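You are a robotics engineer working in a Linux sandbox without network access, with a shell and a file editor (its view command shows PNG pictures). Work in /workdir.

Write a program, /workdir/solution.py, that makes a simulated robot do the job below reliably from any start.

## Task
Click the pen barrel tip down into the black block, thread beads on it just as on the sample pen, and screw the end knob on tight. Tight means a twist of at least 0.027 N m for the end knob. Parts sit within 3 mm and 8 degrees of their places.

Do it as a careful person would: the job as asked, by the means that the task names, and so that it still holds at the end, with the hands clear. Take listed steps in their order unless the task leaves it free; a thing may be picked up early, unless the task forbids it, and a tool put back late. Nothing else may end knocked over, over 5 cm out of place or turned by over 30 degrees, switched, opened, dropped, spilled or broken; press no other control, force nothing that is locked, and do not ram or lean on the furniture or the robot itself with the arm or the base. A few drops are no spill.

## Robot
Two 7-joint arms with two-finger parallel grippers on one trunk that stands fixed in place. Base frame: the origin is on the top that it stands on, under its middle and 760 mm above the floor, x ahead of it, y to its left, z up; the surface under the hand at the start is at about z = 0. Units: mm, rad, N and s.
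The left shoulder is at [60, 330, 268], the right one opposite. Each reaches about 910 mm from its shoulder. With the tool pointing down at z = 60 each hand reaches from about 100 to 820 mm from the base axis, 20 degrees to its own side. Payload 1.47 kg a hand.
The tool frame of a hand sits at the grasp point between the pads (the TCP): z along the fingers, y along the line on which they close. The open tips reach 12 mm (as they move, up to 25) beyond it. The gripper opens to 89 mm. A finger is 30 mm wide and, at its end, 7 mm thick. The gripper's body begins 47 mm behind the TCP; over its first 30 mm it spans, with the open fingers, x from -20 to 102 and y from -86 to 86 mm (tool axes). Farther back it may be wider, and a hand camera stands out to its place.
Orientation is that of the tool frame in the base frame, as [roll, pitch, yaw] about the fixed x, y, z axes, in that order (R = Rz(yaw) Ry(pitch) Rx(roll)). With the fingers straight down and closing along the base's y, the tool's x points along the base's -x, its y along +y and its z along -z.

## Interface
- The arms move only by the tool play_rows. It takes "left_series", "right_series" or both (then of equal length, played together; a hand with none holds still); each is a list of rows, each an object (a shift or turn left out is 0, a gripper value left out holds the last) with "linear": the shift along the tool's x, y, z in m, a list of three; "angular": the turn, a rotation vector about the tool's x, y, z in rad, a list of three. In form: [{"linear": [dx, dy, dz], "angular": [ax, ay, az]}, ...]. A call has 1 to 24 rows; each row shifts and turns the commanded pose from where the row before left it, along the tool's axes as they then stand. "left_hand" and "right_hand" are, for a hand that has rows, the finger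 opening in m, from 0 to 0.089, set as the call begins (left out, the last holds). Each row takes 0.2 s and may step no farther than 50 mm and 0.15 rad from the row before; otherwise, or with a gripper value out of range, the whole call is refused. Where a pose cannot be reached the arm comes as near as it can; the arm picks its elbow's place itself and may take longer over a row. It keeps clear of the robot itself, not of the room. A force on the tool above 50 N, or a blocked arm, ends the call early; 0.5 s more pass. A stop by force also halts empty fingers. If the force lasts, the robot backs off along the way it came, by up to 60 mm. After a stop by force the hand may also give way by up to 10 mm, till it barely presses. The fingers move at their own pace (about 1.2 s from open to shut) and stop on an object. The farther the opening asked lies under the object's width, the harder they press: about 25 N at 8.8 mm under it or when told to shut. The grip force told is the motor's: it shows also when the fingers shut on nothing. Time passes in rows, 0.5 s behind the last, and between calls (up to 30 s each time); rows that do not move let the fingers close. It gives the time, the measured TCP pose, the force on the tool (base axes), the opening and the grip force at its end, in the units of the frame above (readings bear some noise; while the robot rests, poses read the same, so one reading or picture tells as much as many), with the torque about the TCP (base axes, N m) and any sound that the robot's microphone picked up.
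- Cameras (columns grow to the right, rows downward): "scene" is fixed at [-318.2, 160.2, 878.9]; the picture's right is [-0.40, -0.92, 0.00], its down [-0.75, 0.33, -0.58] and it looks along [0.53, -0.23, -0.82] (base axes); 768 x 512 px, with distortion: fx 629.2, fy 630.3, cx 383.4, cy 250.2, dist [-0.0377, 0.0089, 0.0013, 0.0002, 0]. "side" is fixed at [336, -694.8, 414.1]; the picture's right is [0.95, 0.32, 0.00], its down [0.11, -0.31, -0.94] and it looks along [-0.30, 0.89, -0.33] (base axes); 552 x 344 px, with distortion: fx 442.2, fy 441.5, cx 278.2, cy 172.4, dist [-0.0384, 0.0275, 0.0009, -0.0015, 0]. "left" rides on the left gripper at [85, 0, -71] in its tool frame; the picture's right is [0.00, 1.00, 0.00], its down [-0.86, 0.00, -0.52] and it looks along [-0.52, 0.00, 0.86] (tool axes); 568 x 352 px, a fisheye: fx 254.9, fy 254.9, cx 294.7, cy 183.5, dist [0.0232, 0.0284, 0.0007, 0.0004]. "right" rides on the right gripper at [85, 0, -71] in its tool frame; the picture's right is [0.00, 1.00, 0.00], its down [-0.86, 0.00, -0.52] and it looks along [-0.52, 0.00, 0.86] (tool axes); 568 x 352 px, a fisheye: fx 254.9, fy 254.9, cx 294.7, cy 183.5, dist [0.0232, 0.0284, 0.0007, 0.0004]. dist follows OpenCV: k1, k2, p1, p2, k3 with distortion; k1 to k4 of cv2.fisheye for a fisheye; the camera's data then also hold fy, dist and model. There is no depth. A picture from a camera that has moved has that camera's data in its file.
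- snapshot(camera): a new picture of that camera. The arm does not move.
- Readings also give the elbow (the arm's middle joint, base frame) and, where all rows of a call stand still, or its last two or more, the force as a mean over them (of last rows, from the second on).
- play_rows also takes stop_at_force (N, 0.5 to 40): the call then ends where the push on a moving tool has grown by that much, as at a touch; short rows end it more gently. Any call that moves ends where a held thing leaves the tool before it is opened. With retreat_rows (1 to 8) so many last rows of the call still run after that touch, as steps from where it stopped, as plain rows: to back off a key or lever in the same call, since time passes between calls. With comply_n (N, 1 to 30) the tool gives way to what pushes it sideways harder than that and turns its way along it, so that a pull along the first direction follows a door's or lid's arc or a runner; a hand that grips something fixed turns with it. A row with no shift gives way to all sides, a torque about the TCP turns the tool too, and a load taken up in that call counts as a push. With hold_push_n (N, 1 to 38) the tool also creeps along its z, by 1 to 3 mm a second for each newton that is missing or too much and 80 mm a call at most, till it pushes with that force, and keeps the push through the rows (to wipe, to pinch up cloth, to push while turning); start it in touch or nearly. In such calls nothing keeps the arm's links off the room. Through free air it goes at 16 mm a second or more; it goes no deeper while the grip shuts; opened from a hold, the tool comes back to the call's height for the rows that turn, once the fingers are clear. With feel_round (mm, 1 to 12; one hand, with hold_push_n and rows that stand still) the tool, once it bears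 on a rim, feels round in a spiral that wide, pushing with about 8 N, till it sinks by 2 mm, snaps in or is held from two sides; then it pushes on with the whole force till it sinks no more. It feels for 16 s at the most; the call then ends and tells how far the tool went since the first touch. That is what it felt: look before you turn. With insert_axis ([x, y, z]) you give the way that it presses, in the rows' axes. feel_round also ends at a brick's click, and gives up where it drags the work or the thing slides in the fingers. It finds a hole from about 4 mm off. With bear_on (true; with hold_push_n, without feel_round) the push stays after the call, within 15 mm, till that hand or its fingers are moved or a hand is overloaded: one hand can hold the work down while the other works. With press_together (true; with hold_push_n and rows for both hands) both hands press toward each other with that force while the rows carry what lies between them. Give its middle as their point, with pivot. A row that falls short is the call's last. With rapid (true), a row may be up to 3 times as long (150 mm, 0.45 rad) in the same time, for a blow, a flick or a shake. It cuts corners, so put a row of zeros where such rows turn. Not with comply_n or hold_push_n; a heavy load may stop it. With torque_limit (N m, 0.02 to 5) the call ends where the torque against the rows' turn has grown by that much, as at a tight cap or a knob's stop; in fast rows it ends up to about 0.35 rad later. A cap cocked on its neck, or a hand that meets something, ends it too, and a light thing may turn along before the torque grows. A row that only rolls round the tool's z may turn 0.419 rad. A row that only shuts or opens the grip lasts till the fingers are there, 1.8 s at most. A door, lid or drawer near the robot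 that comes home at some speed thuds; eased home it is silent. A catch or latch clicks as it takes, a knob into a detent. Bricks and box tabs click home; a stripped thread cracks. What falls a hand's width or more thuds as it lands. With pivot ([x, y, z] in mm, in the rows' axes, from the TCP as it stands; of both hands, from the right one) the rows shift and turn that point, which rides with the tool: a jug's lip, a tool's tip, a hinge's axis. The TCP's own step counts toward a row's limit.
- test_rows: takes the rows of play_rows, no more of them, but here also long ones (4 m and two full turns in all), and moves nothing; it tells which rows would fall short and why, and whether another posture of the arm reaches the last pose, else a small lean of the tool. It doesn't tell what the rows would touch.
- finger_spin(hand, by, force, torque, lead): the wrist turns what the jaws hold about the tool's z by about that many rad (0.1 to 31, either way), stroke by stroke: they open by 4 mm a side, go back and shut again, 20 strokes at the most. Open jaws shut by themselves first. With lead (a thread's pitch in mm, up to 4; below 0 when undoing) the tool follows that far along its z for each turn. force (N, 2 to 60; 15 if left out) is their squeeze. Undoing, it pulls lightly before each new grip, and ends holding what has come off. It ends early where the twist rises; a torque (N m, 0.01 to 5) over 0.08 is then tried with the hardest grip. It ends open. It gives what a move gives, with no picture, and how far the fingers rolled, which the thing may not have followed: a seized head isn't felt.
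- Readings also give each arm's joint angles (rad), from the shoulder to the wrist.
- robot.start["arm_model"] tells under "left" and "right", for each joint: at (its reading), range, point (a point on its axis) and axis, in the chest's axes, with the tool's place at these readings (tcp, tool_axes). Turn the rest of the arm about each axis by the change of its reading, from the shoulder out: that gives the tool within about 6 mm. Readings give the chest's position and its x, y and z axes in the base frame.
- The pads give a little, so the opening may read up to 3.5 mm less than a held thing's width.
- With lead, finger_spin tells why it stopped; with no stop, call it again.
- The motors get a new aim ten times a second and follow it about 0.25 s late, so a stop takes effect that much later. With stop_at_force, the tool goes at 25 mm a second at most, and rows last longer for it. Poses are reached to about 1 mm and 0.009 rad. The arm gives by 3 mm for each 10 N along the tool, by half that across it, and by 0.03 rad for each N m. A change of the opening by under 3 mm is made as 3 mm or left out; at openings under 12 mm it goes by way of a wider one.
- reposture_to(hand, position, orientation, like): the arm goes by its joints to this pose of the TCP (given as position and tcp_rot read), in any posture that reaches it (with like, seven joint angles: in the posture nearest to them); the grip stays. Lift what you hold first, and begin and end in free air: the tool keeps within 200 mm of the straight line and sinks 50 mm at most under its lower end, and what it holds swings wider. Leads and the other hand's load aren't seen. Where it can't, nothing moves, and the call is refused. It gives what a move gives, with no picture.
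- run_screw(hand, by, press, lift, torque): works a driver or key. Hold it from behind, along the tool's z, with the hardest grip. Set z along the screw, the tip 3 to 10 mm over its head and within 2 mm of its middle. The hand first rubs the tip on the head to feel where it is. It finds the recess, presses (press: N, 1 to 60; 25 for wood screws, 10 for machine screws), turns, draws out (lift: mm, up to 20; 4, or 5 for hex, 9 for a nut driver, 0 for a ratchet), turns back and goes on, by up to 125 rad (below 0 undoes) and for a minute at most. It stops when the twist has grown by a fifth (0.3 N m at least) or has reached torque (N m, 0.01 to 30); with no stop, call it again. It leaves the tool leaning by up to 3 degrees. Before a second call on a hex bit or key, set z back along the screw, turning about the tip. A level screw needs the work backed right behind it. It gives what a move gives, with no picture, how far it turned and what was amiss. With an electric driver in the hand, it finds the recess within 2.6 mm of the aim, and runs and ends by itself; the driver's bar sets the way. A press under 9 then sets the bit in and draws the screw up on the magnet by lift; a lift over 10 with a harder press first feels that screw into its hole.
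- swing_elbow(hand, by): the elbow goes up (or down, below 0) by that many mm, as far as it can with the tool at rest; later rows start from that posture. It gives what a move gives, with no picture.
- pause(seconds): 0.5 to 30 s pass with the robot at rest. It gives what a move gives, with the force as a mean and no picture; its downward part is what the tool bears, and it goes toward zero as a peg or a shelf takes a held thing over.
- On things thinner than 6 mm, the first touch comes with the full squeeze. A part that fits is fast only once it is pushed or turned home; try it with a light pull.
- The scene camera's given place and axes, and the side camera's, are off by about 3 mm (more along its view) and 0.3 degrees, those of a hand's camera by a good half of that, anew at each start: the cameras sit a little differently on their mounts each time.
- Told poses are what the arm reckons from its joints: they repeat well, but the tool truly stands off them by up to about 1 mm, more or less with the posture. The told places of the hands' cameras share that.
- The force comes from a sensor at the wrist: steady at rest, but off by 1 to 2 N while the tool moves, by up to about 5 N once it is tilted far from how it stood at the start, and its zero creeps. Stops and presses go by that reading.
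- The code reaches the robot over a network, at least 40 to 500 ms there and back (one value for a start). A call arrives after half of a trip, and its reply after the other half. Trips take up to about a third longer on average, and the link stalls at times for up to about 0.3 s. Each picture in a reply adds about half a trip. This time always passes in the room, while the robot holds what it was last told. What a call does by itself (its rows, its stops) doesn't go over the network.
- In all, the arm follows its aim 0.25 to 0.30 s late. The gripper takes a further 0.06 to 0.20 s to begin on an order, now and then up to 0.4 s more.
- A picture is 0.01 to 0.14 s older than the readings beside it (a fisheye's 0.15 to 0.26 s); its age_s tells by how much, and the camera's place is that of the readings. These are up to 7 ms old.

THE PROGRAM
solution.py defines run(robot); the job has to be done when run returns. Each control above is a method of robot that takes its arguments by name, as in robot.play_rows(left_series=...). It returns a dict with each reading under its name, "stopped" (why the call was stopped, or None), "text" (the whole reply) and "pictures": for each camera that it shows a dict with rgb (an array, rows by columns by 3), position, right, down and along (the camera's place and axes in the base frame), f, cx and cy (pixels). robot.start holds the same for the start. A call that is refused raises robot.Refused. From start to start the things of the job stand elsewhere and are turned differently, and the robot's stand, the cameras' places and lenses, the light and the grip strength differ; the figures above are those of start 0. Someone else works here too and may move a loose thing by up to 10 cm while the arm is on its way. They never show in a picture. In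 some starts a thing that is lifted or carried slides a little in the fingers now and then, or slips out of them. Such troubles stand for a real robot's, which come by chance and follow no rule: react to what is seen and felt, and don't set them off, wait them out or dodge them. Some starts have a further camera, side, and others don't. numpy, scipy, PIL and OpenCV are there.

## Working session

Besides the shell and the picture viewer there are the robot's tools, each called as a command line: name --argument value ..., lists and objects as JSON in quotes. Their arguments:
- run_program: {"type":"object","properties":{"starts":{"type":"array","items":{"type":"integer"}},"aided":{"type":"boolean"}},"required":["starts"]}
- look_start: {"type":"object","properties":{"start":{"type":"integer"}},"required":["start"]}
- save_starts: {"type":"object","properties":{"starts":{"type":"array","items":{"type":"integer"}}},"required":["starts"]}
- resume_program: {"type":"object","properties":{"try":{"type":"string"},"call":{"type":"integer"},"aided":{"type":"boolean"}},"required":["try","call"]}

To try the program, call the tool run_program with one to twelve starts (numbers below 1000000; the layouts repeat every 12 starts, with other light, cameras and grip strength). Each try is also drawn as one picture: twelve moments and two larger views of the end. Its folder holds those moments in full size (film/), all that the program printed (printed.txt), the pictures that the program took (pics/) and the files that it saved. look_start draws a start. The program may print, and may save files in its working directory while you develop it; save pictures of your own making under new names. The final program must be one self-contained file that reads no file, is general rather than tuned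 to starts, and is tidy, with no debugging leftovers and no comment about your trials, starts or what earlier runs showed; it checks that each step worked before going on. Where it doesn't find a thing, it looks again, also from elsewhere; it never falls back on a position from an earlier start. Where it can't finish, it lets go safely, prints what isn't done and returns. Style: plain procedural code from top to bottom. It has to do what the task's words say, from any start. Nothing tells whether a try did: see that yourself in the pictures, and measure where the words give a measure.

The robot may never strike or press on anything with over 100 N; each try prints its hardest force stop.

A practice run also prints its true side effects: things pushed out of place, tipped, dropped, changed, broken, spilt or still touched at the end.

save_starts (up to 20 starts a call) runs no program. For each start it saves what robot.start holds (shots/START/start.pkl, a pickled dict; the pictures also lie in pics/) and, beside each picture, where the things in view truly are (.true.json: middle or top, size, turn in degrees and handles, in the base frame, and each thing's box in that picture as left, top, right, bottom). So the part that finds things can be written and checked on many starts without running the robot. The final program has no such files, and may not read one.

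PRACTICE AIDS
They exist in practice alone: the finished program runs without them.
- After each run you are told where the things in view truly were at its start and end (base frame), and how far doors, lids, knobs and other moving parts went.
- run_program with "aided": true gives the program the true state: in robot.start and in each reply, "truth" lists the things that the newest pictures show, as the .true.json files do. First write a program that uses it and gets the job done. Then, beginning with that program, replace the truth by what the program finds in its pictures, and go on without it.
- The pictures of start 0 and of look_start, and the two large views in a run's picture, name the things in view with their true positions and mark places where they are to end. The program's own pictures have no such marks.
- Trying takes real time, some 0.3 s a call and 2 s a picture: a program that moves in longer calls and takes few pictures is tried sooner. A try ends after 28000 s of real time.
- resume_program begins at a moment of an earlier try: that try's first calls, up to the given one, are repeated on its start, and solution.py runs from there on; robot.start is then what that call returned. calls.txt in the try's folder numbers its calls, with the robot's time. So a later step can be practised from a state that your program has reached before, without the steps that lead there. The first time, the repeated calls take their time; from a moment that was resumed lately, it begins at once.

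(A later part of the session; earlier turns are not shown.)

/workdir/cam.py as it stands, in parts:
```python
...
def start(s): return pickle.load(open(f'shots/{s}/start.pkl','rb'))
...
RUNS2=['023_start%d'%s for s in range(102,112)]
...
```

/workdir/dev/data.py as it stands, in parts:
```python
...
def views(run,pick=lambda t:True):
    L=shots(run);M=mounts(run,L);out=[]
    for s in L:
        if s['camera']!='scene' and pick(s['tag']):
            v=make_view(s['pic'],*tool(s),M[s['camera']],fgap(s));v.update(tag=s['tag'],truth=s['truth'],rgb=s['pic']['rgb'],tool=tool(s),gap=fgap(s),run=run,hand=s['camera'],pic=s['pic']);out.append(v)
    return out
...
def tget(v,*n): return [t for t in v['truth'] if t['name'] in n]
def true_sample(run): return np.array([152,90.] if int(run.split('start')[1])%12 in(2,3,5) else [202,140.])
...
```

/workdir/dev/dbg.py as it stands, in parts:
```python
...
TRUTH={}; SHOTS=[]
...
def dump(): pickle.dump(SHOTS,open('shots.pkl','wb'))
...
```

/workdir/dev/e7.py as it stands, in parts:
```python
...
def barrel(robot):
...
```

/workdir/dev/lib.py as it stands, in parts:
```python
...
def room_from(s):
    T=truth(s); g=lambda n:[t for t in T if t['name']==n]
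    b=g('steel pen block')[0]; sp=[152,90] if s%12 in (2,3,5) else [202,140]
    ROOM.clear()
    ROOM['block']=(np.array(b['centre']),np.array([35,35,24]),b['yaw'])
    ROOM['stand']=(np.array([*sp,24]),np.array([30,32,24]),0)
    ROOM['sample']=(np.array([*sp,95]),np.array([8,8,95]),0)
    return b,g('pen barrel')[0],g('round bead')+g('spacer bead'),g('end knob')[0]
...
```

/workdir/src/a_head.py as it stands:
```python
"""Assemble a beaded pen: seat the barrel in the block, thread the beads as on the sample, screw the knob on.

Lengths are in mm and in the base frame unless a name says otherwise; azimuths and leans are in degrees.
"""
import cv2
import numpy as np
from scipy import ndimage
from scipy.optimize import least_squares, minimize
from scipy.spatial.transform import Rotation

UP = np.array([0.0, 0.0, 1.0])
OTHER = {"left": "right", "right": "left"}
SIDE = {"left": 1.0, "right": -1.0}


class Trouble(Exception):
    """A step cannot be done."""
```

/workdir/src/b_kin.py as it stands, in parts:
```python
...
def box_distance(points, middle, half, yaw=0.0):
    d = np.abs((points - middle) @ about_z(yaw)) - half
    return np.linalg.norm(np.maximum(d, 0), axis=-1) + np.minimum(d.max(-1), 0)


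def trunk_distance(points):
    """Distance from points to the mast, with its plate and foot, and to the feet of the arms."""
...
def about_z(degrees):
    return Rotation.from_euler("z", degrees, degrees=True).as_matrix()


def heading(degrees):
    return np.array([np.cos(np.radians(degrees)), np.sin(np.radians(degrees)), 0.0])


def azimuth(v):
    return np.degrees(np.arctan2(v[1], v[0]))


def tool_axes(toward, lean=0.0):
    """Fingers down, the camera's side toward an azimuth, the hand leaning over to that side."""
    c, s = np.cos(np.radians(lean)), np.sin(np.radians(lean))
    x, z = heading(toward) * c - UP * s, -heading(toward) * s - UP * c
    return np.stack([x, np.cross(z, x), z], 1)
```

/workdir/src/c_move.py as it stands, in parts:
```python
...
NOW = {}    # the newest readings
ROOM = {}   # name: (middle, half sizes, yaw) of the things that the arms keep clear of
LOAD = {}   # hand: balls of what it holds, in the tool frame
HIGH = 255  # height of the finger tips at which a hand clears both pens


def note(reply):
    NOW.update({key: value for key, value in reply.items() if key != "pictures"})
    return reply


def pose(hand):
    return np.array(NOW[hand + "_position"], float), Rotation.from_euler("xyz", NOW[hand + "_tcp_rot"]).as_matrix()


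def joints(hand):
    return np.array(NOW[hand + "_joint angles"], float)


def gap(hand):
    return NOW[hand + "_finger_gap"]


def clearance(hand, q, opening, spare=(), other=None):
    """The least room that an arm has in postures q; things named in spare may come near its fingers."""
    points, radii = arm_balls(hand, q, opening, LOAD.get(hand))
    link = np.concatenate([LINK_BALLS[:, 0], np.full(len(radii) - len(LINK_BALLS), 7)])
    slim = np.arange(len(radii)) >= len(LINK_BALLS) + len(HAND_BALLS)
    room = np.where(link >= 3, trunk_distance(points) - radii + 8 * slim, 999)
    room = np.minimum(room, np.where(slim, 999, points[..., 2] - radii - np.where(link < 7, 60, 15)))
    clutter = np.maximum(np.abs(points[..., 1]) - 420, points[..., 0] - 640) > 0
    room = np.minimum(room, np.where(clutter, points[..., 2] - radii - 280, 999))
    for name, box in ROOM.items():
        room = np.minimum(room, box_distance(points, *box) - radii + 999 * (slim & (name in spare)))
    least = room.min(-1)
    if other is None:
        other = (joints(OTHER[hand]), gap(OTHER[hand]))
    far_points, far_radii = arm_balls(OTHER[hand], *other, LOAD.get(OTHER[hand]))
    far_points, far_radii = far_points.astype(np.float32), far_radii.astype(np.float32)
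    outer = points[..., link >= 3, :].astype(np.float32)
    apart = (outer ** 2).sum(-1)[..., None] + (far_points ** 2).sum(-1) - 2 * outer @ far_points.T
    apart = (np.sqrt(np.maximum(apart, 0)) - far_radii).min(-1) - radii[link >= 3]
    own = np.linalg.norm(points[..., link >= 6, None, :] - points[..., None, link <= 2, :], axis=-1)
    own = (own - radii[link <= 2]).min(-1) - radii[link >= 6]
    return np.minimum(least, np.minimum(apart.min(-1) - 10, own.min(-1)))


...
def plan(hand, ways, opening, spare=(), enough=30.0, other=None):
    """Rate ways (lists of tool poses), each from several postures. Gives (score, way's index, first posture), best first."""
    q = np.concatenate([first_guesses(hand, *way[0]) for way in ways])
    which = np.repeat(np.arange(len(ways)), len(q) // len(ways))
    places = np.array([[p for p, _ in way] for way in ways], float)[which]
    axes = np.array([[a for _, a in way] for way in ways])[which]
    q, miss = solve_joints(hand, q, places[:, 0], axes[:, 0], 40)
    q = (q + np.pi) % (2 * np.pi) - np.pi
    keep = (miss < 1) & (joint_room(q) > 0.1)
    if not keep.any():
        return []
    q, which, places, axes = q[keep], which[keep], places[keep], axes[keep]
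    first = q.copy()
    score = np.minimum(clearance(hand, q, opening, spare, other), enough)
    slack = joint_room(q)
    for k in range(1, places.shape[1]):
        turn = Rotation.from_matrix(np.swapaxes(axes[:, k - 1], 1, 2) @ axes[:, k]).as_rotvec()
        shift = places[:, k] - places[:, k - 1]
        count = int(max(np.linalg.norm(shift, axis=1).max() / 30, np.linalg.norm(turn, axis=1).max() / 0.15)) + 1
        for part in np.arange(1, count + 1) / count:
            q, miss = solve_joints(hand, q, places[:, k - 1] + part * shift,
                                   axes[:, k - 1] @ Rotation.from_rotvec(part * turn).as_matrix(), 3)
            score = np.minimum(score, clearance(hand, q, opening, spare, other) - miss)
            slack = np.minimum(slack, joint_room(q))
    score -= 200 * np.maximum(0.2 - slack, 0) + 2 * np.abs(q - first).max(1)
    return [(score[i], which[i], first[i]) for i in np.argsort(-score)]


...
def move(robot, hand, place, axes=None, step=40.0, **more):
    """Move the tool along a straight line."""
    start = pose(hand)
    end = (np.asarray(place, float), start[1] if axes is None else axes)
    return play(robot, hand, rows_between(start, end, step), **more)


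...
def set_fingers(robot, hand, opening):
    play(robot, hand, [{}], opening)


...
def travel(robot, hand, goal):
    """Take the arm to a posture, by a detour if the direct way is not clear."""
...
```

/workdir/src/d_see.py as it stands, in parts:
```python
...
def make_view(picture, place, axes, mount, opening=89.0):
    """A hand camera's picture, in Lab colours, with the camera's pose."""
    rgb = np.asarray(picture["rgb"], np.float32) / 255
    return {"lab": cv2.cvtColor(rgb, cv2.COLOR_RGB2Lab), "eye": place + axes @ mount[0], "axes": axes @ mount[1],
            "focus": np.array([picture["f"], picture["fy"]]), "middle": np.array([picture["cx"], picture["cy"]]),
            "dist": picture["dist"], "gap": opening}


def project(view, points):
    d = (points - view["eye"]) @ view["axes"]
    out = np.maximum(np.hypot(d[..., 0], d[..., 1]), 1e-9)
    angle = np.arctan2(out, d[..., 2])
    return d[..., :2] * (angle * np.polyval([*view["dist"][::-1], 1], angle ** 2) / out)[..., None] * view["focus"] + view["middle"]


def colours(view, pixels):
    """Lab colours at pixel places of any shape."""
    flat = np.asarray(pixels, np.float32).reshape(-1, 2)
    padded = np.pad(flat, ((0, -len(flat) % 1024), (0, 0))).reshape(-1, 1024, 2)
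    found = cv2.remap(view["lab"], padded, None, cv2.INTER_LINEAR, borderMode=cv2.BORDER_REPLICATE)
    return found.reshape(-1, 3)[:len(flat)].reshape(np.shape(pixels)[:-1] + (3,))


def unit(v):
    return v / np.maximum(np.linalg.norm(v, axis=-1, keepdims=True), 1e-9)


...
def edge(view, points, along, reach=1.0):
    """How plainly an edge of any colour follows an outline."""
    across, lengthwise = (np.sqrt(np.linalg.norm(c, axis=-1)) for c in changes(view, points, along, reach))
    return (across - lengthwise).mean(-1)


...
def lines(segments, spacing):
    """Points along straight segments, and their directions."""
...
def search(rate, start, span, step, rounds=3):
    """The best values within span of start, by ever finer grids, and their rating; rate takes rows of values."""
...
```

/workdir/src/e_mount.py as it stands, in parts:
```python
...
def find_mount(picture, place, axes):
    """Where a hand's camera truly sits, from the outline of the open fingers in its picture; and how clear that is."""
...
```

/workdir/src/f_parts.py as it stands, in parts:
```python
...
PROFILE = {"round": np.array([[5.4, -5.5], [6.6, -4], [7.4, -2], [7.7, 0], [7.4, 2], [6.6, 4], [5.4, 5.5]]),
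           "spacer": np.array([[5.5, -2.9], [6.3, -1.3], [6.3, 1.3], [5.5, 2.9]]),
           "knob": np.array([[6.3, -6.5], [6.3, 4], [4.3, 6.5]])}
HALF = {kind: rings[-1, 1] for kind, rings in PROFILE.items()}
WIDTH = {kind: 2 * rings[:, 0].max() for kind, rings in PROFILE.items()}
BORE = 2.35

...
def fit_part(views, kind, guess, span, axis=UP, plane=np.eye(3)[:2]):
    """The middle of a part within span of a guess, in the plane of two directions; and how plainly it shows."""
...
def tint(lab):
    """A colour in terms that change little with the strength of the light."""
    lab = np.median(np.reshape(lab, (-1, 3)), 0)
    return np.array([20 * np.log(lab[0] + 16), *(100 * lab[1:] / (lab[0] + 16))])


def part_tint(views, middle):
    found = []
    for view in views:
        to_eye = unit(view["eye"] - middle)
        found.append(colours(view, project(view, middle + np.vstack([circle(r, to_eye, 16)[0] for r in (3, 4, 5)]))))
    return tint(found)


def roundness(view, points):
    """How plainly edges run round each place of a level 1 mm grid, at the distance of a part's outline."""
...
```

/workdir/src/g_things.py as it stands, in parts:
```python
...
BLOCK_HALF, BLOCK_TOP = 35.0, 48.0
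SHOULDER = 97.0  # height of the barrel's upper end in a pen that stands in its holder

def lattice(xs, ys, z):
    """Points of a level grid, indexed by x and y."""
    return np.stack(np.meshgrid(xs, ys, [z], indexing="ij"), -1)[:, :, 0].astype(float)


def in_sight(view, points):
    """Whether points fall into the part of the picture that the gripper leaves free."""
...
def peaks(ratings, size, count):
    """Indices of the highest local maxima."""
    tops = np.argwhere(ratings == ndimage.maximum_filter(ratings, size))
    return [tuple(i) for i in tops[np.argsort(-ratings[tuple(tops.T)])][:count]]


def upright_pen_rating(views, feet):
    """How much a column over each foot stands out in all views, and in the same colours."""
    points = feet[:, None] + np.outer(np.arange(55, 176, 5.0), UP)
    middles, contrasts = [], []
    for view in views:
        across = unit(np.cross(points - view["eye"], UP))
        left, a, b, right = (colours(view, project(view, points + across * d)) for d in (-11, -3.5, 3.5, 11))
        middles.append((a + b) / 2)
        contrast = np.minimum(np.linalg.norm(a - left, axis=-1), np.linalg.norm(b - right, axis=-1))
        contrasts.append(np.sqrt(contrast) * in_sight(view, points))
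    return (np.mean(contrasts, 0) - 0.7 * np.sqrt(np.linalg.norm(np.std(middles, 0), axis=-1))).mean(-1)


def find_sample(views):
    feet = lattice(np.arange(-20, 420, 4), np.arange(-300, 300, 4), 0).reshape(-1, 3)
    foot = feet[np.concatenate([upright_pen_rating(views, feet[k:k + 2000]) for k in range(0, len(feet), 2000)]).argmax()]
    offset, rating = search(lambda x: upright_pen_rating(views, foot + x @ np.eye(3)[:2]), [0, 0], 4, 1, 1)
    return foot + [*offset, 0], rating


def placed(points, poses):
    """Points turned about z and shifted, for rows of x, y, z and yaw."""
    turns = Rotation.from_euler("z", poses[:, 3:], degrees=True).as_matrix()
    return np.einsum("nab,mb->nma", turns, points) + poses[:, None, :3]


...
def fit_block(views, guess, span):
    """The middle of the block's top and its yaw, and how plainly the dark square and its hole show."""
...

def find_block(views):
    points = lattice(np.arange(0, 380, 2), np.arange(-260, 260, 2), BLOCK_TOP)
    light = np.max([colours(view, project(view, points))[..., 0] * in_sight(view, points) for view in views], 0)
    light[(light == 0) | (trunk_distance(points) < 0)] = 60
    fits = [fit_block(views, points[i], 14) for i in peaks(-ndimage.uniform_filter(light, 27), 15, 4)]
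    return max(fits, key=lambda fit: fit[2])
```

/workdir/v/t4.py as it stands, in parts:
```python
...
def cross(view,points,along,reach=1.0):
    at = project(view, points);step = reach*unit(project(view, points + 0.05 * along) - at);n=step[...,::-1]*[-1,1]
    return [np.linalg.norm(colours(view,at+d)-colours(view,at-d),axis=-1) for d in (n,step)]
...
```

```bash
cd /workdir; sed -i 's/"spacer": np.array(\[\[5.5, -2.9\], \[6.3, -1.3\], \[6.3, 1.3\], \[5.5, 2.9\]\])/"spacer": np.array([[5.5, -2.75], [6.4, -1.2], [6.4, 1.2], [5.5, 2.75]])/' src/f_parts.py
cat > src/i_read.py <<'E'
def read_pen(views, foot, top):
    """The beads of an upright pen from its barrel up to about a height, as (kind, tint); and how well they fit."""
    heights = np.arange(SHOULDER - 4, top + 4, 0.5)
    axis = foot * [1, 1, 0] + np.outer(heights, UP)
    ratings, tints = {}, {}
    for kind, rings in PROFILE.items():
        levels = np.arange(0.25 - HALF[kind], HALF[kind], 0.5)
        radii = np.interp(levels, rings[:, 1], rings[:, 0])
        outline, fronts = 0, []
        for view in views:
            to_eye = unit(view["eye"] - axis[len(axis) // 2])
            front, side = unit(to_eye * [1, 1, 0]), unit(np.cross(to_eye, UP))
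            middles = (axis + HALF[kind] * UP)[:, None]
            for sign in (1, -1):
                points = np.outer(levels, UP) + np.outer(radii, sign * side)
                outline += edge(view, middles + points, unit(np.gradient(points, axis=0))) / (2 * len(views))
            for turn in (-30, -15, 0, 15, 30):
                fronts.append(colours(view, project(view, middles + np.outer(levels, UP) + np.outer(radii, about_z(turn) @ front))))
        rows = np.median(fronts, 0) * [0.4, 1, 1]
        uneven = np.sqrt(np.linalg.norm(rows - np.median(rows, 1, keepdims=True), axis=-1)).mean(-1)
        ratings[kind] = (outline - uneven) * 2 * HALF[kind] - 3
        tints[kind] = [tint(np.array(fronts)[:, k, 2:-2]) for k in range(len(heights))]
    best = [(0.0 if k <= 16 else -np.inf, []) for k in range(len(heights))]
    for k in range(len(heights)):
        for kind in ("round", "spacer"):
            for steps in round(4 * HALF[kind]) + np.array([-1, 0, 1]):
                rating = best[k][0] + ratings[kind][k] + 0.5 * steps
                if k + steps < len(heights) and rating > best[k + steps][0]:
                    best[k + steps] = (rating, best[k][1] + [(kind, tints[kind][k], heights[k])])
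    rating, beads = max(best[-16:], key=lambda entry: entry[0])
    return beads, rating


E
cat > v/s2.py <<'E'
exec(open('/workdir/dev/data.py').read())
C=[]
for r in RUNS2:
    V=views(r,lambda t:t=='sample');sp=np.r_[true_sample(r),0]+[2,-2,0]
    off,s=search(lambda x: upright_pen_rating(V, sp + x @ np.eye(3)[:2]), [0, 0], 6, 1, 1)
    f=sp+[*off,0]
    for U in (V,V[:1],V[1:]):
        b,ra=read_pen(U,f,176)
        print(r[-3:],f[:2]-true_sample(r),'%.0f'%ra,' '.join('%s%.1f'%(k[0],z) for k,t,z in b))
        if len(b)==9: C.append([t for k,t,z in b])
print(np.mean(C,0).T,np.std(C,0).T,sep='\n')
E
time python v/s2.py
```

```text
102 [0. 1.] 0 r98.5 s110.0 r115.5 s127.0 r132.5 s143.0 r149.0 s160.0 r166.0
102 [0. 1.] -5 r98.0 s109.5 r115.0 s126.5 r132.0 s142.5 r148.0 s159.5 r165.5
102 [0. 1.] 16 s93.0 r99.0 s110.5 r116.0 s127.5 r133.0 s143.5 r149.0 s160.0 r166.0
103 [0.5 0.5] 11 r98.0 s109.5 r115.0 s126.5 r131.5 s142.5 r148.5 s159.0 r165.0
103 [0.5 0.5] -8 r98.5 s110.0 r115.0 s126.5 r131.5 s142.5 r148.5 s160.0 s166.0
103 [0.5 0.5] 39 r97.5 s109.0 r114.5 s126.0 r131.5 s142.5 r148.0 s159.5 r165.0
104 [-0.5  1.5] 10 r98.0 s109.5 r115.0 s126.5 r131.5 s143.0 r148.0 s159.5 r165.5
104 [-0.5  1.5] 20 r98.0 s109.0 r114.5 s126.0 r131.5 s143.0 r148.0 s159.5 r165.5
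104 [-0.5  1.5] -1 r98.0 s109.5 r115.0 s126.5 r132.0 s142.5 r148.0 s159.5 r165.5
105 [-3.5  1.5] 48 r96.0 s107.5 r113.5 s125.0 r130.5 s142.0 r147.5 s158.5 r164.5
105 [-3.5  1.5] 67 r96.0 s107.5 r113.5 s125.0 r130.0 s141.5 r147.5 s158.5 r164.5
105 [-3.5  1.5] 27 r96.0 s107.5 r113.5 s125.0 r130.5 s142.0 r147.5 s158.5 r164.5
106 [-1.   1.5] 15 r97.5 s109.0 r115.0 s126.5 r132.0 s142.5 r148.5 s159.5 r165.5
106 [-1.   1.5] 25 r97.5 s108.5 r114.5 s126.0 r132.0 s142.5 r148.5 s159.0 r165.0
106 [-1.   1.5] 8 r98.0 s109.5 r115.0 s126.5 r132.0 s143.0 r148.5 s160.0 r166.0
107 [-1.5  0.5] 39 r97.5 s109.0 r115.0 s126.5 r131.5 s142.5 r148.5 s159.0 r165.0
107 [-1.5  0.5] 71 r97.5 s109.0 r114.5 s126.0 r131.0 s142.5 r148.5 s159.0 r165.0
107 [-1.5  0.5] 13 r98.0 s109.5 r115.0 s126.5 r131.5 s142.5 r148.0 s159.5 r165.5
108 [0.5 0. ] 35 r97.0 s108.5 r114.5 s126.0 r131.0 s142.0 r148.0 s158.5 r164.5
108 [0.5 0. ] 20 r97.5 s109.0 r115.0 s126.5 r131.5 s142.0 r148.0 s158.5 r164.5
108 [0.5 0. ] 52 r97.0 s108.5 r114.5 s126.0 r131.0 s142.0 r148.0 s159.0 r164.5
109 [4. 0.] -10 r100.0 s111.5 r116.5 s128.0 r133.0 s143.5 r149.0 s160.5 s166.5
109 [4. 0.] -27 r100.5 s112.0 s117.0 s122.0 s128.0 r133.0 s143.5 r149.5 s161.0 s167.0
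109 [4. 0.] 16 r99.5 s110.5 r116.0 s127.5 r132.5 s143.5 r148.5 s159.5 r165.5
110 [-2.   1.5] 0 r97.5 s109.0 r114.5 s126.0 r132.0 s143.0 r148.5 s159.5 r165.5
110 [-2.   1.5] 36 r97.0 s108.5 r114.5 s126.0 r131.5 s142.0 r148.0 s159.0 r165.0
110 [-2.   1.5] -22 r98.0 s109.5 r115.0 s126.5 r132.5 s143.5 r148.5 s160.0 s166.0
111 [4.  0.5] 20 s93.0 r99.0 s110.5 r116.0 s127.5 r132.5 s143.0 r148.5 s160.0 s166.0
111 [4.  0.5] 6 s93.0 r99.0 s110.5 r116.0 s127.5 r132.5 s143.0 r149.0 s160.5 s166.5
111 [4.  0.5] 43 s93.0 r98.5 s110.0 r115.5 s127.0 r132.0 s143.0 r148.5 s159.0 r164.5
[[ 77.87  78.74  80.06  81.74  69.64  81.71  80.25  78.37  74.18]
 [-31.31  17.26  44.96   5.93   6.89   6.48  47.63  20.    42.69]
 [  6.36  70.46  66.12  15.68  17.06  15.1   17.28  70.22 -29.23]]
[[0.99 1.05 0.88 1.18 0.86 0.95 0.99 1.05 0.74]
 [1.38 4.89 2.67 1.87 2.31 1.66 1.95 3.34 2.44]
 [3.5  1.95 3.02 5.31 4.34 4.6  4.14 2.22 5.68]]
real	0m6.064s
user	0m6.157s
sys	0m0.225s
```

```bash
cd /workdir; cat > src/i_read.py <<'E'
def pen_axis(view, foot):
    """The foot of an upright pen, set right across the line of sight by the edges of its barrel."""
    side = unit(np.cross(foot - view["eye"], UP))
    points, along = lines([[foot + d * side + 62 * UP, foot + d * side + 92 * UP] for d in (-6, 6)], 1.5)
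    offset, _ = search(lambda x: edge(view, points + x[:, None] * side, along, 1.5), [0], 5, 0.5, 1)
    return foot + offset * side


def read_pen(views, foot, top):
    """The beads of an upright pen, from its barrel up to about a height: a list of (kind, tint)."""
    heights = np.arange(SHOULDER - 2.5, top + 2.6, 0.5)
    ratings, tints = {}, {}
    for kind in ("round", "spacer"):
        levels = np.arange(0.25 - HALF[kind], HALF[kind], 0.5)
        radii = np.interp(levels, PROFILE[kind][:, 1], PROFILE[kind][:, 0])
        outline, fronts = 0, []
        for view in views:
            middles = (pen_axis(view, foot) + np.outer(heights + HALF[kind], UP))[:, None]
            front = unit((view["eye"] - foot) * [1, 1, 0])
            for turn in (-90, -30, -15, 0, 15, 30, 90):
                points = np.outer(levels, UP) + np.outer(radii, about_z(turn) @ front)
                if abs(turn) == 90:
                    outline += edge(view, middles + points, unit(np.gradient(points, axis=0))) / (2 * len(views))
                else:
                    fronts.append(colours(view, project(view, middles + points)))
        rows = np.median(fronts, 0) * [0.4, 1, 1]
        uneven = np.sqrt(np.linalg.norm(rows - np.median(rows, 1, keepdims=True), axis=-1)).mean(-1)
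        ratings[kind] = outline - uneven
        tints[kind] = [tint(patch[:, 2:-2]) for patch in np.swapaxes(fronts, 0, 1)]
    usual = np.percentile(ratings["round"], 60)
    best = [(0.0 if k <= 10 else -np.inf, []) for k in range(len(heights))]
    for k in range(len(heights)):
        for kind in ratings:
            for steps in round(4 * HALF[kind]) + np.array([-1, 0, 1]):
                rating = best[k][0] + (ratings[kind][k] - usual) * 2 * HALF[kind] - 3
                if k + steps < len(heights) and rating > best[k + steps][0]:
                    best[k + steps] = (rating, best[k][1] + [(kind, tints[kind][k])])
    return max(best[-11:], key=lambda entry: entry[0])[1]


E
sed -i 's/^SHOULDER = 97.0/SHOULDER = 97.5/' src/g_things.py
cat > v/s2.py <<'E'
exec(open('/workdir/dev/data.py').read())
C=[];rng=np.random.default_rng(0);bad=0;n=0
for r in RUNS2:
    V=views(r,lambda t:t=='sample')
    for k in range(6):
      f=np.r_[true_sample(r)+rng.uniform(-3,3,2),0]
      for U in (V,V[:1],V[1:]):
        b=read_pen(U,f,175.5);s=''.join(k[0] for k,t in b);n+=1
        if s!='rsrsrsrsr': bad+=1;print(r[-3:],len(U),f[:2]-true_sample(r),s)
        else: C.append([t for k,t in b])
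print(bad,n,np.mean(C,0).T,np.std(C,0).T,sep='\n')
E
time python v/s2.py
```

```text
102 2 [ 1.9  -2.98] srsrsrsrsr
102 1 [ 1.9  -2.98] srsrsrsrsr
106 2 [ 2.26 -2.65] srsrsrsrsr
106 1 [ 2.26 -2.65] srsrsrsrsr
106 1 [ 2.26 -2.65] srsrsrsrsr
111 1 [ 0.69 -2.83] rsrsrsrsss
111 1 [ 1.32 -2.9 ] rsrsrsrsss
111 1 [1.55 0.08] rsrsrsrsss
111 1 [ 2.57 -2.6 ] rsrsrsrsss
111 1 [ 2.05 -2.6 ] rsrsrsrsss
10
180
[[ 77.94  78.84  80.14  81.87  69.72  81.68  80.38  78.44  74.35]
 [-31.36  17.22  45.11   6.01   7.05   6.39  47.72  20.84  42.98]
 [  6.49  70.38  66.33  15.75  16.92  15.75  17.39  70.52 -29.93]]
[[1.06 1.07 1.02 1.24 0.95 1.1  1.08 1.21 0.93]
 [1.13 4.51 2.42 1.94 2.14 1.68 1.76 3.2  2.24]
 [3.58 1.96 2.9  4.84 4.14 4.4  4.13 2.06 5.45]]
real	0m8.415s
user	0m8.552s
sys	0m0.192s
```

```bash
cd /workdir; python - <<'E'
s=open('src/i_read.py').read()
s=s.replace('''    usual = np.percentile(ratings["round"], 60)
    best = [(0.0 if k <= 10 else -np.inf, []) for k in range(len(heights))]
''','''    seams = 0
    for view in views:
        front = pen_axis(view, foot) + 6 * unit((view["eye"] - foot) * [1, 1, 0])
        below, above = (colours(view, project(view, front + np.outer(heights + d, UP))) for d in (-1.5, 1.5))
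        seams += 2 * (np.sqrt(np.linalg.norm((above - below) * [0.4, 1, 1], axis=-1)) - 4) / len(views)
    usual = np.percentile(ratings["round"], 60)
    best = [(seam if k <= 10 else -np.inf, []) for k, seam in enumerate(seams)]
''').replace('''                rating = best[k][0] + (ratings[kind][k] - usual) * 2 * HALF[kind] - 3
                if k + steps < len(heights) and rating > best[k + steps][0]:
                    best[k + steps] = (rating, best[k][1] + [(kind, tints[kind][k])])
''','''                if k + steps < len(heights):
                    rating = best[k][0] + (ratings[kind][k] - usual) * 2 * HALF[kind] + seams[k + steps] - 3
                    if rating > best[k + steps][0]:
                        best[k + steps] = (rating, best[k][1] + [(kind, tints[kind][k])])
''')
open('src/i_read.py','w').write(s)
E
time python v/s2.py | head -12
cat > src/j_barrel.py <<'E'
# Half of the barrel's outline, as (distance along its axis toward the rod, radius), from the place where it is held.
BARREL_OUTLINE = np.array([[[-51, 3], [-41, 6]], [[-41, 6], [26.5, 6]], [[26.5, 6], [26.5, 2]], [[30, ROD], [108, ROD]]])
BARREL_TIP = 60.5  # from where it is held


def lilac(lab):
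    return lab[..., 1] - lab[..., 2]


def fit_barrel(views, guess, span):
    """The place to hold a lying barrel and the azimuth of its rod, as x, y, z, azimuth; and how plainly it shows."""
    halves = [np.insert(BARREL_OUTLINE * [1, sign], 2, 0, axis=2) for sign in (1, -1)]
    points, along = lines(np.concatenate(halves), 3)
    ends = np.abs(along[:, 1]) > 0.1
    middle = np.outer(np.arange(-36, 24, 4), [1, 0, 0])

    def rate(poses):
        total = 0
        for view in views:
            outline, turned = placed(points, poses), placed(along, poses * [0, 0, 0, 1])
            total += edge(view, outline[:, ~ends], turned[:, ~ends], 1.2) + 0.3 * edge(view, outline[:, ends], turned[:, ends], 1.2)
            body, past, before = (lilac(colours(view, project(view, placed(part, poses)))).mean(-1)
                                  for part in (middle, middle[:2] + [66, 0, 0], middle[:2] + [55, 0, 0]))
            total += np.clip(body, -30, 10) / 40 + np.clip(before - past, 0, 40) / 80
        return total / len(views)

    return search(rate, guess, span, [2, 2, 3.25, 2])


def find_barrel(views):
    fits = []
    points = lattice(np.arange(-150, 380, 2), np.arange(-330, 330, 2), 13)
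    for view in views:
        shade = ndimage.gaussian_filter(lilac(colours(view, project(view, points))), 0.7)
        ridge = (shade - ndimage.grey_opening(shade, (13, 13)) > 15) & (shade > 0) & in_sight(view, points)
        labels, count = ndimage.label(ndimage.binary_closing(ridge, iterations=2))
        for label in np.flatnonzero(np.bincount(labels.ravel())[1:] > 80) + 1:
            spot = points[labels == label]
            _, spread, axes = np.linalg.svd(spot - spot.mean(0), full_matrices=False)
            length, width = spread[:2] * np.sqrt(12 / len(spot))
            if 40 < length < 100 and width < 22:
                fits += [fit_barrel([view], [*(spot.mean(0) + 8 * way)[:2], 13, azimuth(way)], [6, 6, 0, 4]) + (view,)
                         for way in (axes[0], -axes[0])]
    best = (None, -np.inf)
    for guess, _, view in sorted(fits, key=lambda fit: -fit[1])[:4]:
        seeing = [v for v in views if in_sight(v, guess[:3])]
        for height in (6, 19.5):
            place = guess[:3] + (guess[:3] - view["eye"]) * (height - guess[2]) / (guess[2] - view["eye"][2])
            best = max(best, fit_barrel(seeing, [*place, guess[3]], [2, 2, 0, 2]), key=lambda fit: fit[1])
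    return best


E
cat > v/b1.py <<'E'
exec(open('/workdir/dev/data.py').read())
for r in RUNS2:
    V=views(r,lambda t:t in('over','bar240','bar60'));t0=time.time()
    f,s=find_barrel(V[:2]);t1=time.time();T=tget(V[1],'pen barrel')[0];az=T['yaw'];g=np.array(T['centre'])-25*heading(az)
    def err(f): return np.r_[(f[:3]-g)@about_z(az),(f[3]-az+180)%360-180].round(1)
    if f is None: print(r,'none');continue
    print(r[-3:],err(f),'%.1f t%.1f'%(s,t1-t0),end=' ')
    for v in V[2:]:
        f,s=fit_barrel([v],np.r_[g+[2,-2,0],az+2],[6,6,0,4]);print(err(f),'%.1f'%s,end=' ')
    print('flip %.1f'%fit_barrel([v],np.r_[g-15*heading(az),az+180],[6,6,0,4])[1])
E
python v/b1.py
```

```text
0
180
[[ 78.04  78.99  80.26  81.95  69.82  81.84  80.52  78.56  74.46]
 [-31.56  17.6   45.03   5.62   6.99   6.41  47.62  20.02  42.86]
 [  6.63  70.58  66.36  15.37  16.96  15.63  17.44  70.63 -29.85]]
[[1.15 1.15 1.12 1.32 1.06 1.21 1.17 1.29 1.03]
 [1.2  4.62 2.46 1.92 2.25 1.58 1.78 2.98 2.29]
 [3.54 1.9  2.87 4.75 4.07 4.35 4.06 2.03 5.36]]
102 [ 50.5  -0.4  -0.5 179.9] 3.9 t0.3 [-2.5 -4.7  0.  -0.2] 2.6 [-4.5  4.8  0.   0. ] 2.4 flip 2.7
103 [ 49.8   1.1  -0.5 178.3] 3.9 t0.4 [-4.5 -5.9  0.   0.8] 2.7 [-2.2 -4.8  0.  -0.2] 2.8 flip 3.1
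104 [  48.9   -1.2   -0.5 -179.8] 3.8 t0.4 [-5.   4.4  0.   0.8] 2.4 [-5.2  4.9  0.   0. ] 2.1 flip 2.4
105 [  49.6   -0.3   -0.5 -179.7] 4.0 t0.4 [-5.7  3.2  0.   0.8] 2.5 [-1.7  4.2  0.   0. ] 2.7 flip 2.6
106 [ 49.5   2.3 -14.  179.9] 4.1 t0.3 [-5.6  3.7  0.   0.5] 2.5 [-2.7  5.4  0.  -0.2] 2.1 flip 2.3
107 [ 50.9  -0.3  -0.5 179.6] 4.2 t0.4 [-4.5  2.5  0.   0.5] 2.5 [-7.5  5.3  0.  -0.5] 2.1 flip 1.8
108 [ 52.5   0.5 -14.  179.4] 4.2 t0.3 [-3.5  5.3  0.  -0.5] 2.5 [-1.6  5.8  0.  -0.5] 2.1 flip 2.3
109 [ 49.6   0.6  -0.5 180. ] 4.0 t0.4 [-3.1  4.4  0.   0.2] 2.5 [-1.7 -4.5  0.  -0.2] 2.9 flip 2.5
110 [ 49.    0.3  -0.5 179.2] 4.7 t0.3 [-4.6  4.9  0.   0. ] 2.8 [-4.7  5.4  0.  -0.5] 2.3 flip 2.7
111 [  59.    11.9  -14.  -174.5] 3.3 t0.3 [-6.  -4.5  0.  -1.2] 2.2 [-3.1 -5.3  0.  -0.5] 1.9 flip 2.6
real	0m8.353s
user	0m8.423s
sys	0m0.260s
```

```bash
cd /workdir; sed -i "s/az=T\['yaw'\];/az=T['yaw']+180;/" v/b1.py; python v/b1.py
```

```text
102 [-0.5  0.4 -0.5 -0.1] 3.9 t0.4 [0.5 0.2 0.  0. ] 5.2 [-2.   0.2  0.   0.2] 4.4 flip 2.6
103 [ 0.2 -1.1 -0.5 -1.7] 3.9 t0.4 [ 1.6 -1.5  0.   0.2] 5.6 [ 1.2  0.4  0.  -0.2] 5.0 flip 2.2
104 [ 1.1  1.2 -0.5  0.2] 3.8 t0.4 [2.  0.1 0.  0. ] 4.3 [-0.7  0.1  0.   0. ] 4.5 flip 1.7
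105 [ 0.4  0.3 -0.5  0.3] 4.0 t0.4 [2.7 0.4 0.  0.2] 4.6 [0.7 0.8 0.  0. ] 4.4 flip 2.0
106 [  0.5  -2.3 -14.   -0.1] 4.1 t0.3 [2.2 0.3 0.  0. ] 4.6 [-0.6 -0.3  0.   0. ] 4.6 flip 2.0
107 [-0.9  0.3 -0.5 -0.4] 4.2 t0.4 [0.9 1.2 0.  0. ] 4.3 [-1.7  0.2  0.  -0.5] 4.0 flip 1.7
108 [ -2.5  -0.5 -14.   -0.6] 4.2 t0.3 [ 0.2 -0.1  0.  -0.5] 4.8 [-1.1 -0.7  0.  -0.5] 4.3 flip 1.9
109 [ 0.4 -0.6 -0.5 -0. ] 4.0 t0.4 [0.5 0.  0.  0. ] 4.9 [-1.2 -0.   0.  -0.2] 4.7 flip 2.1
110 [ 1.  -0.3 -0.5 -0.8] 4.7 t0.3 [ 1.6 -0.   0.   0. ] 5.3 [ 0.9 -0.3  0.  -0.2] 4.9 flip 2.0
111 [ -9.  -11.9 -14.    5.5] 3.3 t0.3 [ 2.2  0.8  0.  -0.2] 4.4 [ 2.3  0.6  0.  -0.2] 4.2 flip 2.0
```

```bash
cd /workdir; cat > v/pl1.py <<'E'
exec(open('/workdir/dev/lib.py').read())
PARK=np.array([-1.57,0.1,1.0,1.7,0,1.4,1.5])
NOW.update({'left_joint angles':PARK,'right_joint angles':PARK,'left_finger_gap':30,'right_finger_gap':23})
def ways(at,h,lean,x,floor=6):
    W=[]
    for z in np.arange(-180,180,15):
        A=tool_axes(z,lean);s=np.sin(np.radians(abs(lean)))
        p=np.r_[at[:2],floor+1]-25*A[:,2]-A[:,0]*(x if lean==0 else 15*np.sign(lean))+(np.sign(lean)*x*heading(z))
        W.append([(p+UP*250+heading(z)*lean*2,A),(p+UP*25+heading(z)*lean*0.6,A),(p,A)])
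    return W
t0=time.time()
for s in range(12):
    b,bar,B,K=room_from(s);ROOM['pen']=(np.r_[b['centre'][:2],90],np.array([8,8,91]),0)
    out=[]
    for t in B+[K]:
        sc=[]
        for lean,x in ((0,3),(0,-9),(12,4),(20,3.5),(28,2.5)):
            r=plan('right',ways(t['centre'],0,lean,x),23);sc.append(round(r[0][0]) if r else -99)
            if sc[-1]>=19: break
        if len(sc)>1: out.append('%s%s%s'%(t['name'][0],np.round(t['centre'][:2]).astype(int),sc))
    print(s,*out)
print(time.time()-t0)
E
python v/pl1.py
```

```text
0 r[125 198][18, 20] r[ 85 243][-21, -13, -1, 9, 14] r[ 39 204][18, 28] s[ 42 246][-21, -14, -2, 4, 9]
1 r[ 82 233][-11, -3, 9, 18, 18] r[130 109][14, 17, 13, 13, 13] s[ 39 231][-6, 1, 12, 19] s[128 151][17, 21]
2 r[ 30 214][11, 17, 29] r[61 84][8, 13, 15, 21] s[-13 218][17, 24] s[-24  92][-14, -3, 20] s[19 88][8, 15, 18, 23]
3 r[ 20 219][6, 13, 27] r[61 92][13, 20] s[-25  93][-10, -4, 21] s[18 93][11, 18, 22]
4 r[ 32 230][-4, 1, 14, 22] s[ -9 216][18, 23] s[31 96][15, 21]
5 r[ 10 215][11, 20] r[47 87][7, 15, 20] s[-39  92][-19, -13, 20] s[ 4 89][2, 9, 17, 22]
6 r[ 71 237][-15, -7, 4, 12, 14] s[ 29 245][-19, -14, 0, 9, 13]
7 r[  7 221][6, 16, 28] s[-18  91][-11, 1, 19] s[24 96][14, 21]
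8 r[ 28 222][4, 9, 22] s[-15 218][17, 25] s[-5 93][-2, 11, 21] s[37 96][15, 21]
9 r[ 40 218][4, 14, 22] s[29 85][5, 13, 16, 22]
10 r[ 19 220][5, 12, 26] s[ 3 88][1, 8, 16, 21] s[45 97][16, 24]
11 r[ 25 232][-6, -1, 13, 22] s[-18 227][10, 19] s[ -3 102][9, 20]
39.49045205116272
```

```bash
cd /workdir; python - <<'E'
s=open('src/c_move.py').read()
s=s.replace('''HIGH = 255  # height of the finger tips at which a hand clears both pens
''','''PARK = np.array([-1.57, 0.1, 1.0, 1.7, 0, 1.4, 1.5])  # a posture out of the other arm's way
''')
s=s.replace('''        room = np.minimum(room, box_distance(points, *box) - radii + 999 * (slim & (name in spare)))
''','''        room = np.minimum(room, box_distance(points, *box) - radii + 5 * (link == 7) + (999 if name in spare else 8) * slim)
''')
s=s.replace('''    """The least room that an arm has in postures q; things named in spare may come near its fingers."""''','''    """The least room that an arm has in postures q, with less asked of the fingers; they may touch things named in spare."""''')
s=s.replace('''    score -= 200 * np.maximum(0.2 - slack, 0) + 2 * np.abs(q - first).max(1)
''','''    score -= 200 * np.maximum(0.2 - slack, 0) + np.abs(q - first).max(1) + 0.5 * np.abs(first - joints(hand)).max(1)
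''')
s+='''def arrived(hand, place, axes, within=3.0):
    at, now = pose(hand)
    return np.linalg.norm(at - place) < within and Rotation.from_matrix(now.T @ axes).magnitude() < 0.04


def go(robot, hand, ways, spare=(), least=12.0):
    """Take a hand to the start of the best of some ways, and give that way; None if there is none."""
    for score, which, posture in plan(hand, ways, gap(hand), spare)[:5]:
        if score >= least and not travel(robot, hand, posture) and arrived(hand, *ways[which][0], within=10):
            log('go', hand, 'score %.0f az %.0f' % (score, azimuth(ways[which][0][1][:, 0])))  #DEV
            return ways[which]
    log('go', hand, 'NO WAY', [round(r[0]) for r in plan(hand, ways, gap(hand), spare)[:5]])  #DEV
    return None


def park(robot, hand):
    if np.abs(joints(hand) - PARK).max() > 0.1 and travel(robot, hand, PARK):
        raise Trouble(f"the {hand} arm cannot get out of the way")


def touch_down(robot, hand, most, force=2.0):
    """Go down slowly until the hand meets something, and tell whether it did."""
    return move(robot, hand, pose(hand)[0] - most * UP, step=1.2, stop_at_force=force) is not None


'''
open('src/c_move.py','w').write(s)

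s=open('src/g_things.py').read()
i=s.index('def upright_pen_rating');j=s.index('def placed')
s=s[:i]+'''def upright_pen_rating(views, feet):
    """How much a column over each foot stands out, and in the same colours, in the views that show it."""
    points = feet[:, None] + np.outer(np.arange(55, 176, 5.0), UP)
    middles, contrasts = [], []
    for view in views:
        across = unit(np.cross(points - view["eye"], UP))
        left, a, b, right = (colours(view, project(view, points + across * d)) for d in (-11, -3.5, 3.5, 11))
        middles.append((a + b) / 2)
        contrasts.append(np.sqrt(np.minimum(np.linalg.norm(a - left, axis=-1), np.linalg.norm(b - right, axis=-1))))
    sights = [in_sight(view, points) for view in views]
    pairs = [(np.minimum(contrasts[i], contrasts[k]) - 0.5 * np.sqrt(np.linalg.norm(middles[i] - middles[k], axis=-1)),
              sights[i] & sights[k]) for i in range(len(views)) for k in range(i)]
    return (sum(rating * both for rating, both in pairs) / np.maximum(sum(both for _, both in pairs), 1)).mean(-1)


def find_sample(views):
    """The foot of the upright sample pen, and how plainly it shows."""
    feet = lattice(np.arange(-20, 400, 4), np.arange(-280, 280, 4), 0).reshape(-1, 3)
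    feet = feet[trunk_distance(feet + 100 * UP) > 30]
    foot = feet[np.concatenate([upright_pen_rating(views, feet[k:k + 2000]) for k in range(0, len(feet), 2000)]).argmax()]
    offset, rating = search(lambda x: upright_pen_rating(views, foot + x @ np.eye(3)[:2]), [0, 0], 4, 1, 1)
    return foot + [*offset, 0], rating


'''+s[j:]
i=s.index('def find_block')
s=s[:i]+'''def find_block(views):
    points = lattice(np.arange(0, 380, 2), np.arange(-280, 280, 2), BLOCK_TOP)
    out = 2 * np.hypot(*np.mgrid[-15:16, -15:16])
    hole, top = out <= 4, (out >= 10) & (out <= 30)
    guesses = []
    for view in views:
        light = np.log(colours(view, project(view, points))[..., 0] + 8)
        inner, mean = (cv2.filter2D(light, -1, k / k.sum()) for k in (hole, top))
        spread = np.sqrt(np.maximum(cv2.filter2D(light ** 2, -1, top / top.sum()) - mean ** 2, 0))
        ratings = (mean - inner - 2 * spread - np.maximum(mean - 4, 0)) - 9 * ~in_sight(view, points) - 9 * (trunk_distance(points) < 25)
        guesses += [points[i] for i in peaks(ratings, 15, 2)]
    fits = [fit_block([view for view in views if in_sight(view, guess)] or views, guess, 4) for guess in guesses]
    return max(fits, key=lambda fit: fit[2])


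def find_mats(views):
    """The middles of the largest grey patches on the table, best first."""
    points = lattice(np.arange(-150, 380, 4), np.arange(-330, 330, 4), 6)
    grey = seen = 0
    for view in views:
        lab, sight = colours(view, project(view, points)), in_sight(view, points)
        grey += sight * (np.hypot(lab[..., 1], lab[..., 2]) < 0.27 * (lab[..., 0] + 16)) * (lab[..., 0] > 33)
        seen += sight
    share = (grey / np.maximum(seen, 1)) ** 2 * (trunk_distance(points) > 0)
    return [points[i] for i in peaks(ndimage.gaussian_filter(share, 10), 15, 3)]


'''
open('src/g_things.py','w').write(s)
E
cat > src/k_loose.py <<'E'
def examine(views, guess, span, floors=(0, MAT_TOP)):
    """A loose part near a guess: its best fit as each kind, its place and its tint."""
    fits = {kind: max((fit_part(views, kind, np.array([*guess[:2], floor + HALF[kind]]), span) for floor in floors),
                      key=lambda fit: fit[1]) for kind in PROFILE}
    middle, rating = max(fits.values(), key=lambda fit: fit[1])
    return {"fits": fits, "middle": middle, "rating": rating, "tint": part_tint(views, middle)}


def find_parts(views, middle, half):
    """The loose parts within half of a place, in x and y."""
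    ratings = 0
    for height in (7, 13):
        points = lattice(middle[0] + np.arange(-half, half), middle[1] + np.arange(-half, half), height)
        sights = [in_sight(view, points) for view in views]
        ratings = np.maximum(ratings, sum(roundness(view, points) * s for view, s in zip(views, sights)) / np.maximum(sum(sights), 1))
    ratings *= np.min([trunk_distance(points)] + [box_distance(points, *box) for box in ROOM.values()], 0) > 4
    parts = [examine([view for view, s in zip(views, sights) if s[i]] or views, points[i], 3)
             for i in peaks(ratings, 13, 20) if ratings[i] > 0.45]
    return [part for part in parts if part["rating"] > 0.6]


def misfit(wanted, part):
    """How badly a part matches a wanted (kind, tint)."""
    kind, colour = wanted
    rating = part["fits"][kind][1]
    return np.linalg.norm(colour - part["tint"]) / 20 + 1.5 * (part["rating"] - rating) + 2 * max(1.4 - rating, 0)


def match(wanted, parts):
    """For each wanted (kind, tint) the part that is to be it, or None."""
    costs = np.full((len(wanted), len(parts) + len(wanted)), WORST_MISFIT)
    costs[:, :len(parts)] = [[misfit(one, part) for part in parts] for one in wanted]
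    return [parts[k] if k < len(parts) else None for k in linear_sum_assignment(costs)[1]]


E
sed -i 's/^BORE = 2.35/BORE = 2.35\nMAT_TOP = 6.0\nWORST_MISFIT = 3.0/' src/f_parts.py
sed -i 's/from scipy.optimize import least_squares, minimize/from scipy.optimize import linear_sum_assignment/' src/a_head.py
python - <<'E'
s=open('/workdir/src/i_read.py').read()
s=s.replace('''def pen_axis''','''KNOB_TINT = np.array([82.0, 3.0, 10.0])  # bare steel


def pen_axis''')
open('/workdir/src/i_read.py','w').write(s)
E
cat > src/l_look.py <<'E'
# ---------------------------------------------------------------- looking the work over

WORK = {}  # what has been found: the places of the mat, the block and the rod's tip, and the loose parts


def view_of(hand, picture):
    place, axes = pose(hand)
    if gap(hand) > 88:
        MOUNT[hand] = max(MOUNT.get(hand, (None, -np.inf)), find_mount(picture, place, axes), key=lambda fit: fit[1])
    return make_view(picture, place, axes, MOUNT[hand][0], gap(hand))


def look(robot, hand):
    robot.pause(seconds=0.5)
    return view_of(hand, note(robot.snapshot(camera=hand))["pictures"][hand])


def looking_at(target, distance, toward, slant):
    """The tool pose whose camera has a target amid its free view, from an azimuth and slanting off the vertical."""
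    axes = tool_axes(toward, slant - 13)
    eye = target + distance * (np.sin(np.radians(slant)) * heading(toward) + np.cos(np.radians(slant)) * UP)
    return eye - axes @ [85, 0, -71], axes


def view_from(robot, hand, target, distance, azimuths, slant):
    """Look at a target from the best of some sides, farther off if need be. Gives a list of one view, or of none."""
    for farther in (0, 40, 90):
        poses = [looking_at(target, distance + farther, toward, slant) for toward in azimuths]
        way = go(robot, hand, [[(place + max(290 - place[2], 0) * UP, axes), (place, axes)] for place, axes in poses], least=19)
        if way:
            move(robot, hand, *way[1])
            view = look(robot, hand)
            move(robot, hand, *way[0])
            return [view]
    return []


def overview(robot, attempt):
    """Views of the whole work place; each attempt takes them from other sides."""
    park(robot, "left")
    set_fingers(robot, "right", 89)
    turn = (0, 15, -15)[attempt % 3]
    sides = [([150, -40, 0], 410, (170, 180, 190), 0), ([120, 20, 0], 470, (-30, -22), 42), ([120, 40, 0], 470, (22, 14), 42)]
    return [view for target, distance, azimuths, slant in sides
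            for view in view_from(robot, "right", np.array(target, float), distance, np.add(azimuths, turn), slant)]


def find_layout(robot):
    """Find the sample, the block and the mat, and give the views that showed them."""
    ROOM["unseen"] = (np.array([220, 0, 100]), np.array([200, 280, 100]), 0)
    for attempt in range(3):
        views = overview(robot, attempt)
        if len(views) < 2:
            continue
        (foot, sample_rating), (top, yaw, block_rating) = find_sample(views), find_block(views)
        log('layout', foot, sample_rating, top, yaw, block_rating, find_mats(views))  #DEV
        if sample_rating > 0.8 and block_rating > 4:
            del ROOM["unseen"]
            ROOM["sample"] = (foot + 95 * UP, np.array([8, 8, 95]), 0)
            ROOM["stand"] = (foot + 24 * UP, np.array([32, 32, 24]), 0)
            set_block(top, yaw)
            WORK["sample"], WORK["mats"] = foot, find_mats(views)
            return views
    raise Trouble("the sample pen or the block is not to be seen")


def set_block(top, yaw):
    WORK["block"] = (top, yaw)
    ROOM["block"] = (top * [1, 1, 0.5], np.array([BLOCK_HALF, BLOCK_HALF, BLOCK_TOP / 2]), yaw)


def side_views(robot, foot, attempt):
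    """Two views of an upright pen from its side."""
    turn = (0, -25, 20)[attempt % 3]
    return [view for azimuths in ((-50, -40, -30), (0, 10, -10))
            for view in view_from(robot, "right", foot * [1, 1, 0] + 140 * UP, 180, np.add(azimuths, turn), 75)]


def survey(robot, middle, attempt=0):
    """Find the loose parts round a place, from above and from two sides."""
    turn = 40 * attempt
    views = view_from(robot, "right", middle, 240, np.arange(0, 360, 30) + turn / 4, 0)
    for azimuths in (np.arange(-150, -59, 30), np.arange(-30, 91, 30)):
        views += view_from(robot, "right", middle, 240, azimuths + turn, 20)
    return find_parts(views, middle, 150) if views else []


def read_sample(robot):
    """The parts to put on, as (kind, tint) from the barrel up, once the mat is seen to hold them all."""
    set_fingers(robot, "right", 89)
    for attempt in range(3):
        views = side_views(robot, WORK["sample"], attempt)
        if not views:
            continue
        wanted = read_pen(views, WORK["sample"], STACK_TOP) + [("knob", KNOB_TINT)]
        log('sample', [(k, t.round().tolist()) for k, t in wanted])  #DEV
        for mat in WORK["mats"]:
            WORK["mat"], WORK["parts"] = mat, survey(robot, mat, attempt)
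            log_parts(wanted)  #DEV
            missing = sum(part is None for part in match(wanted, WORK["parts"]))
            if missing == 0 or (attempt == 2 and missing < 3):
                return wanted
            if missing < len(wanted) / 2:
                break
    raise Trouble("the loose parts do not match the sample")


E
sed -i 's/^SHOULDER = 97.5.*/SHOULDER, STACK_TOP, ROD_TOP = 97.5, 175.5, 181.0  # heights on a pen that stands in its holder/' src/g_things.py
cat > dev/hook.py <<'E'
import pickle, sys, traceback
np.set_printoptions(precision=2,suppress=True,linewidth=200)
SHOTS=[];TRUTH=[]
KINDS={'round bead':'round','spacer bead':'spacer','end knob':'knob'}
def log(*a): print('%6.1f'%NOW.get('time_s',0),*['%.2f'%x if isinstance(x,(float,np.floating)) else x for x in a]);sys.stdout.flush()
def true_near(at,names=None):
    c=[t for t in TRUTH if names is None and t['name'] in KINDS or names and t['name'] in names]
    if not c: return ''
    t=min(c,key=lambda t:np.linalg.norm(t['centre']-at));return 'TRUE %s %s off %s tilt %s'%(t['name'][:5],t['centre'],(at-t['centre']).round(1),t['tilt'])
def log_parts(wanted):
    M=match(wanted,WORK['parts'])
    for w,p in zip(wanted,M):
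        if p is None: log('  want',w[0],'NONE')
        else: log('  want',w[0],p['fits'][w[0]][0],'misfit',misfit(w,p),'ratings',np.array([f[1] for f in p['fits'].values()]),p['tint'].round(),true_near(p['fits'][w[0]][0]))
    for p in WORK['parts']:
        if not any(p is m for m in M): log('  extra',p['middle'],p['rating'],p['tint'].round(),'least misfit',min(misfit(w,p) for w in wanted))
def look(robot,hand):
    robot.pause(seconds=0.5)
    r=note(robot.snapshot(camera=hand));p=r['pictures'][hand]
    T=r.get('truth') or []
    if isinstance(T,dict): T=T.get('things',T)
    TRUTH[:]=T
    d={k:(np.asarray(v).tolist() if k!='rgb' else cv2.imencode('.png',np.asarray(v)[:,:,::-1])[1].tobytes()) for k,v in p.items()}
    f=sys._getframe(1);tag=f.f_code.co_name
    if tag=='view_from':
        f=f.f_back
        while f.f_code.co_name.startswith('<'): f=f.f_back
        tag=f.f_code.co_name
    SHOTS.append(dict(tag=tag,camera=hand,pic=d,truth=list(T),now={k:v for k,v in NOW.items() if k.startswith(('left_','right_','time'))}))
    log('shot',len(SHOTS)-1,tag)
    return view_of(hand,p)
real_run=globals().get('run')
def run(robot):
    out=sys.stdout;sys.stdout=open('log.txt','w')
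    try: (globals().get('trial') or real_run)(robot)
    except Exception: print('CRASH',traceback.format_exc())
    finally: pickle.dump(SHOTS,open('shots.pkl','wb'));sys.stdout.flush()
E
cat > dev/s1.py <<'E'
def trial(robot):
    note(robot.start)
    for hand in OTHER: view_of(hand,robot.start['pictures'][hand])
    views=find_layout(robot)
    log('barrel',find_barrel(views))
    read_sample(robot)
E
cat mk.sh; ./mk.sh dev/hook.py dev/s1.py
```

```text
#!/bin/bash
cd /workdir; cat src/*.py "$@" > solution.py; python3 -m py_compile solution.py
```

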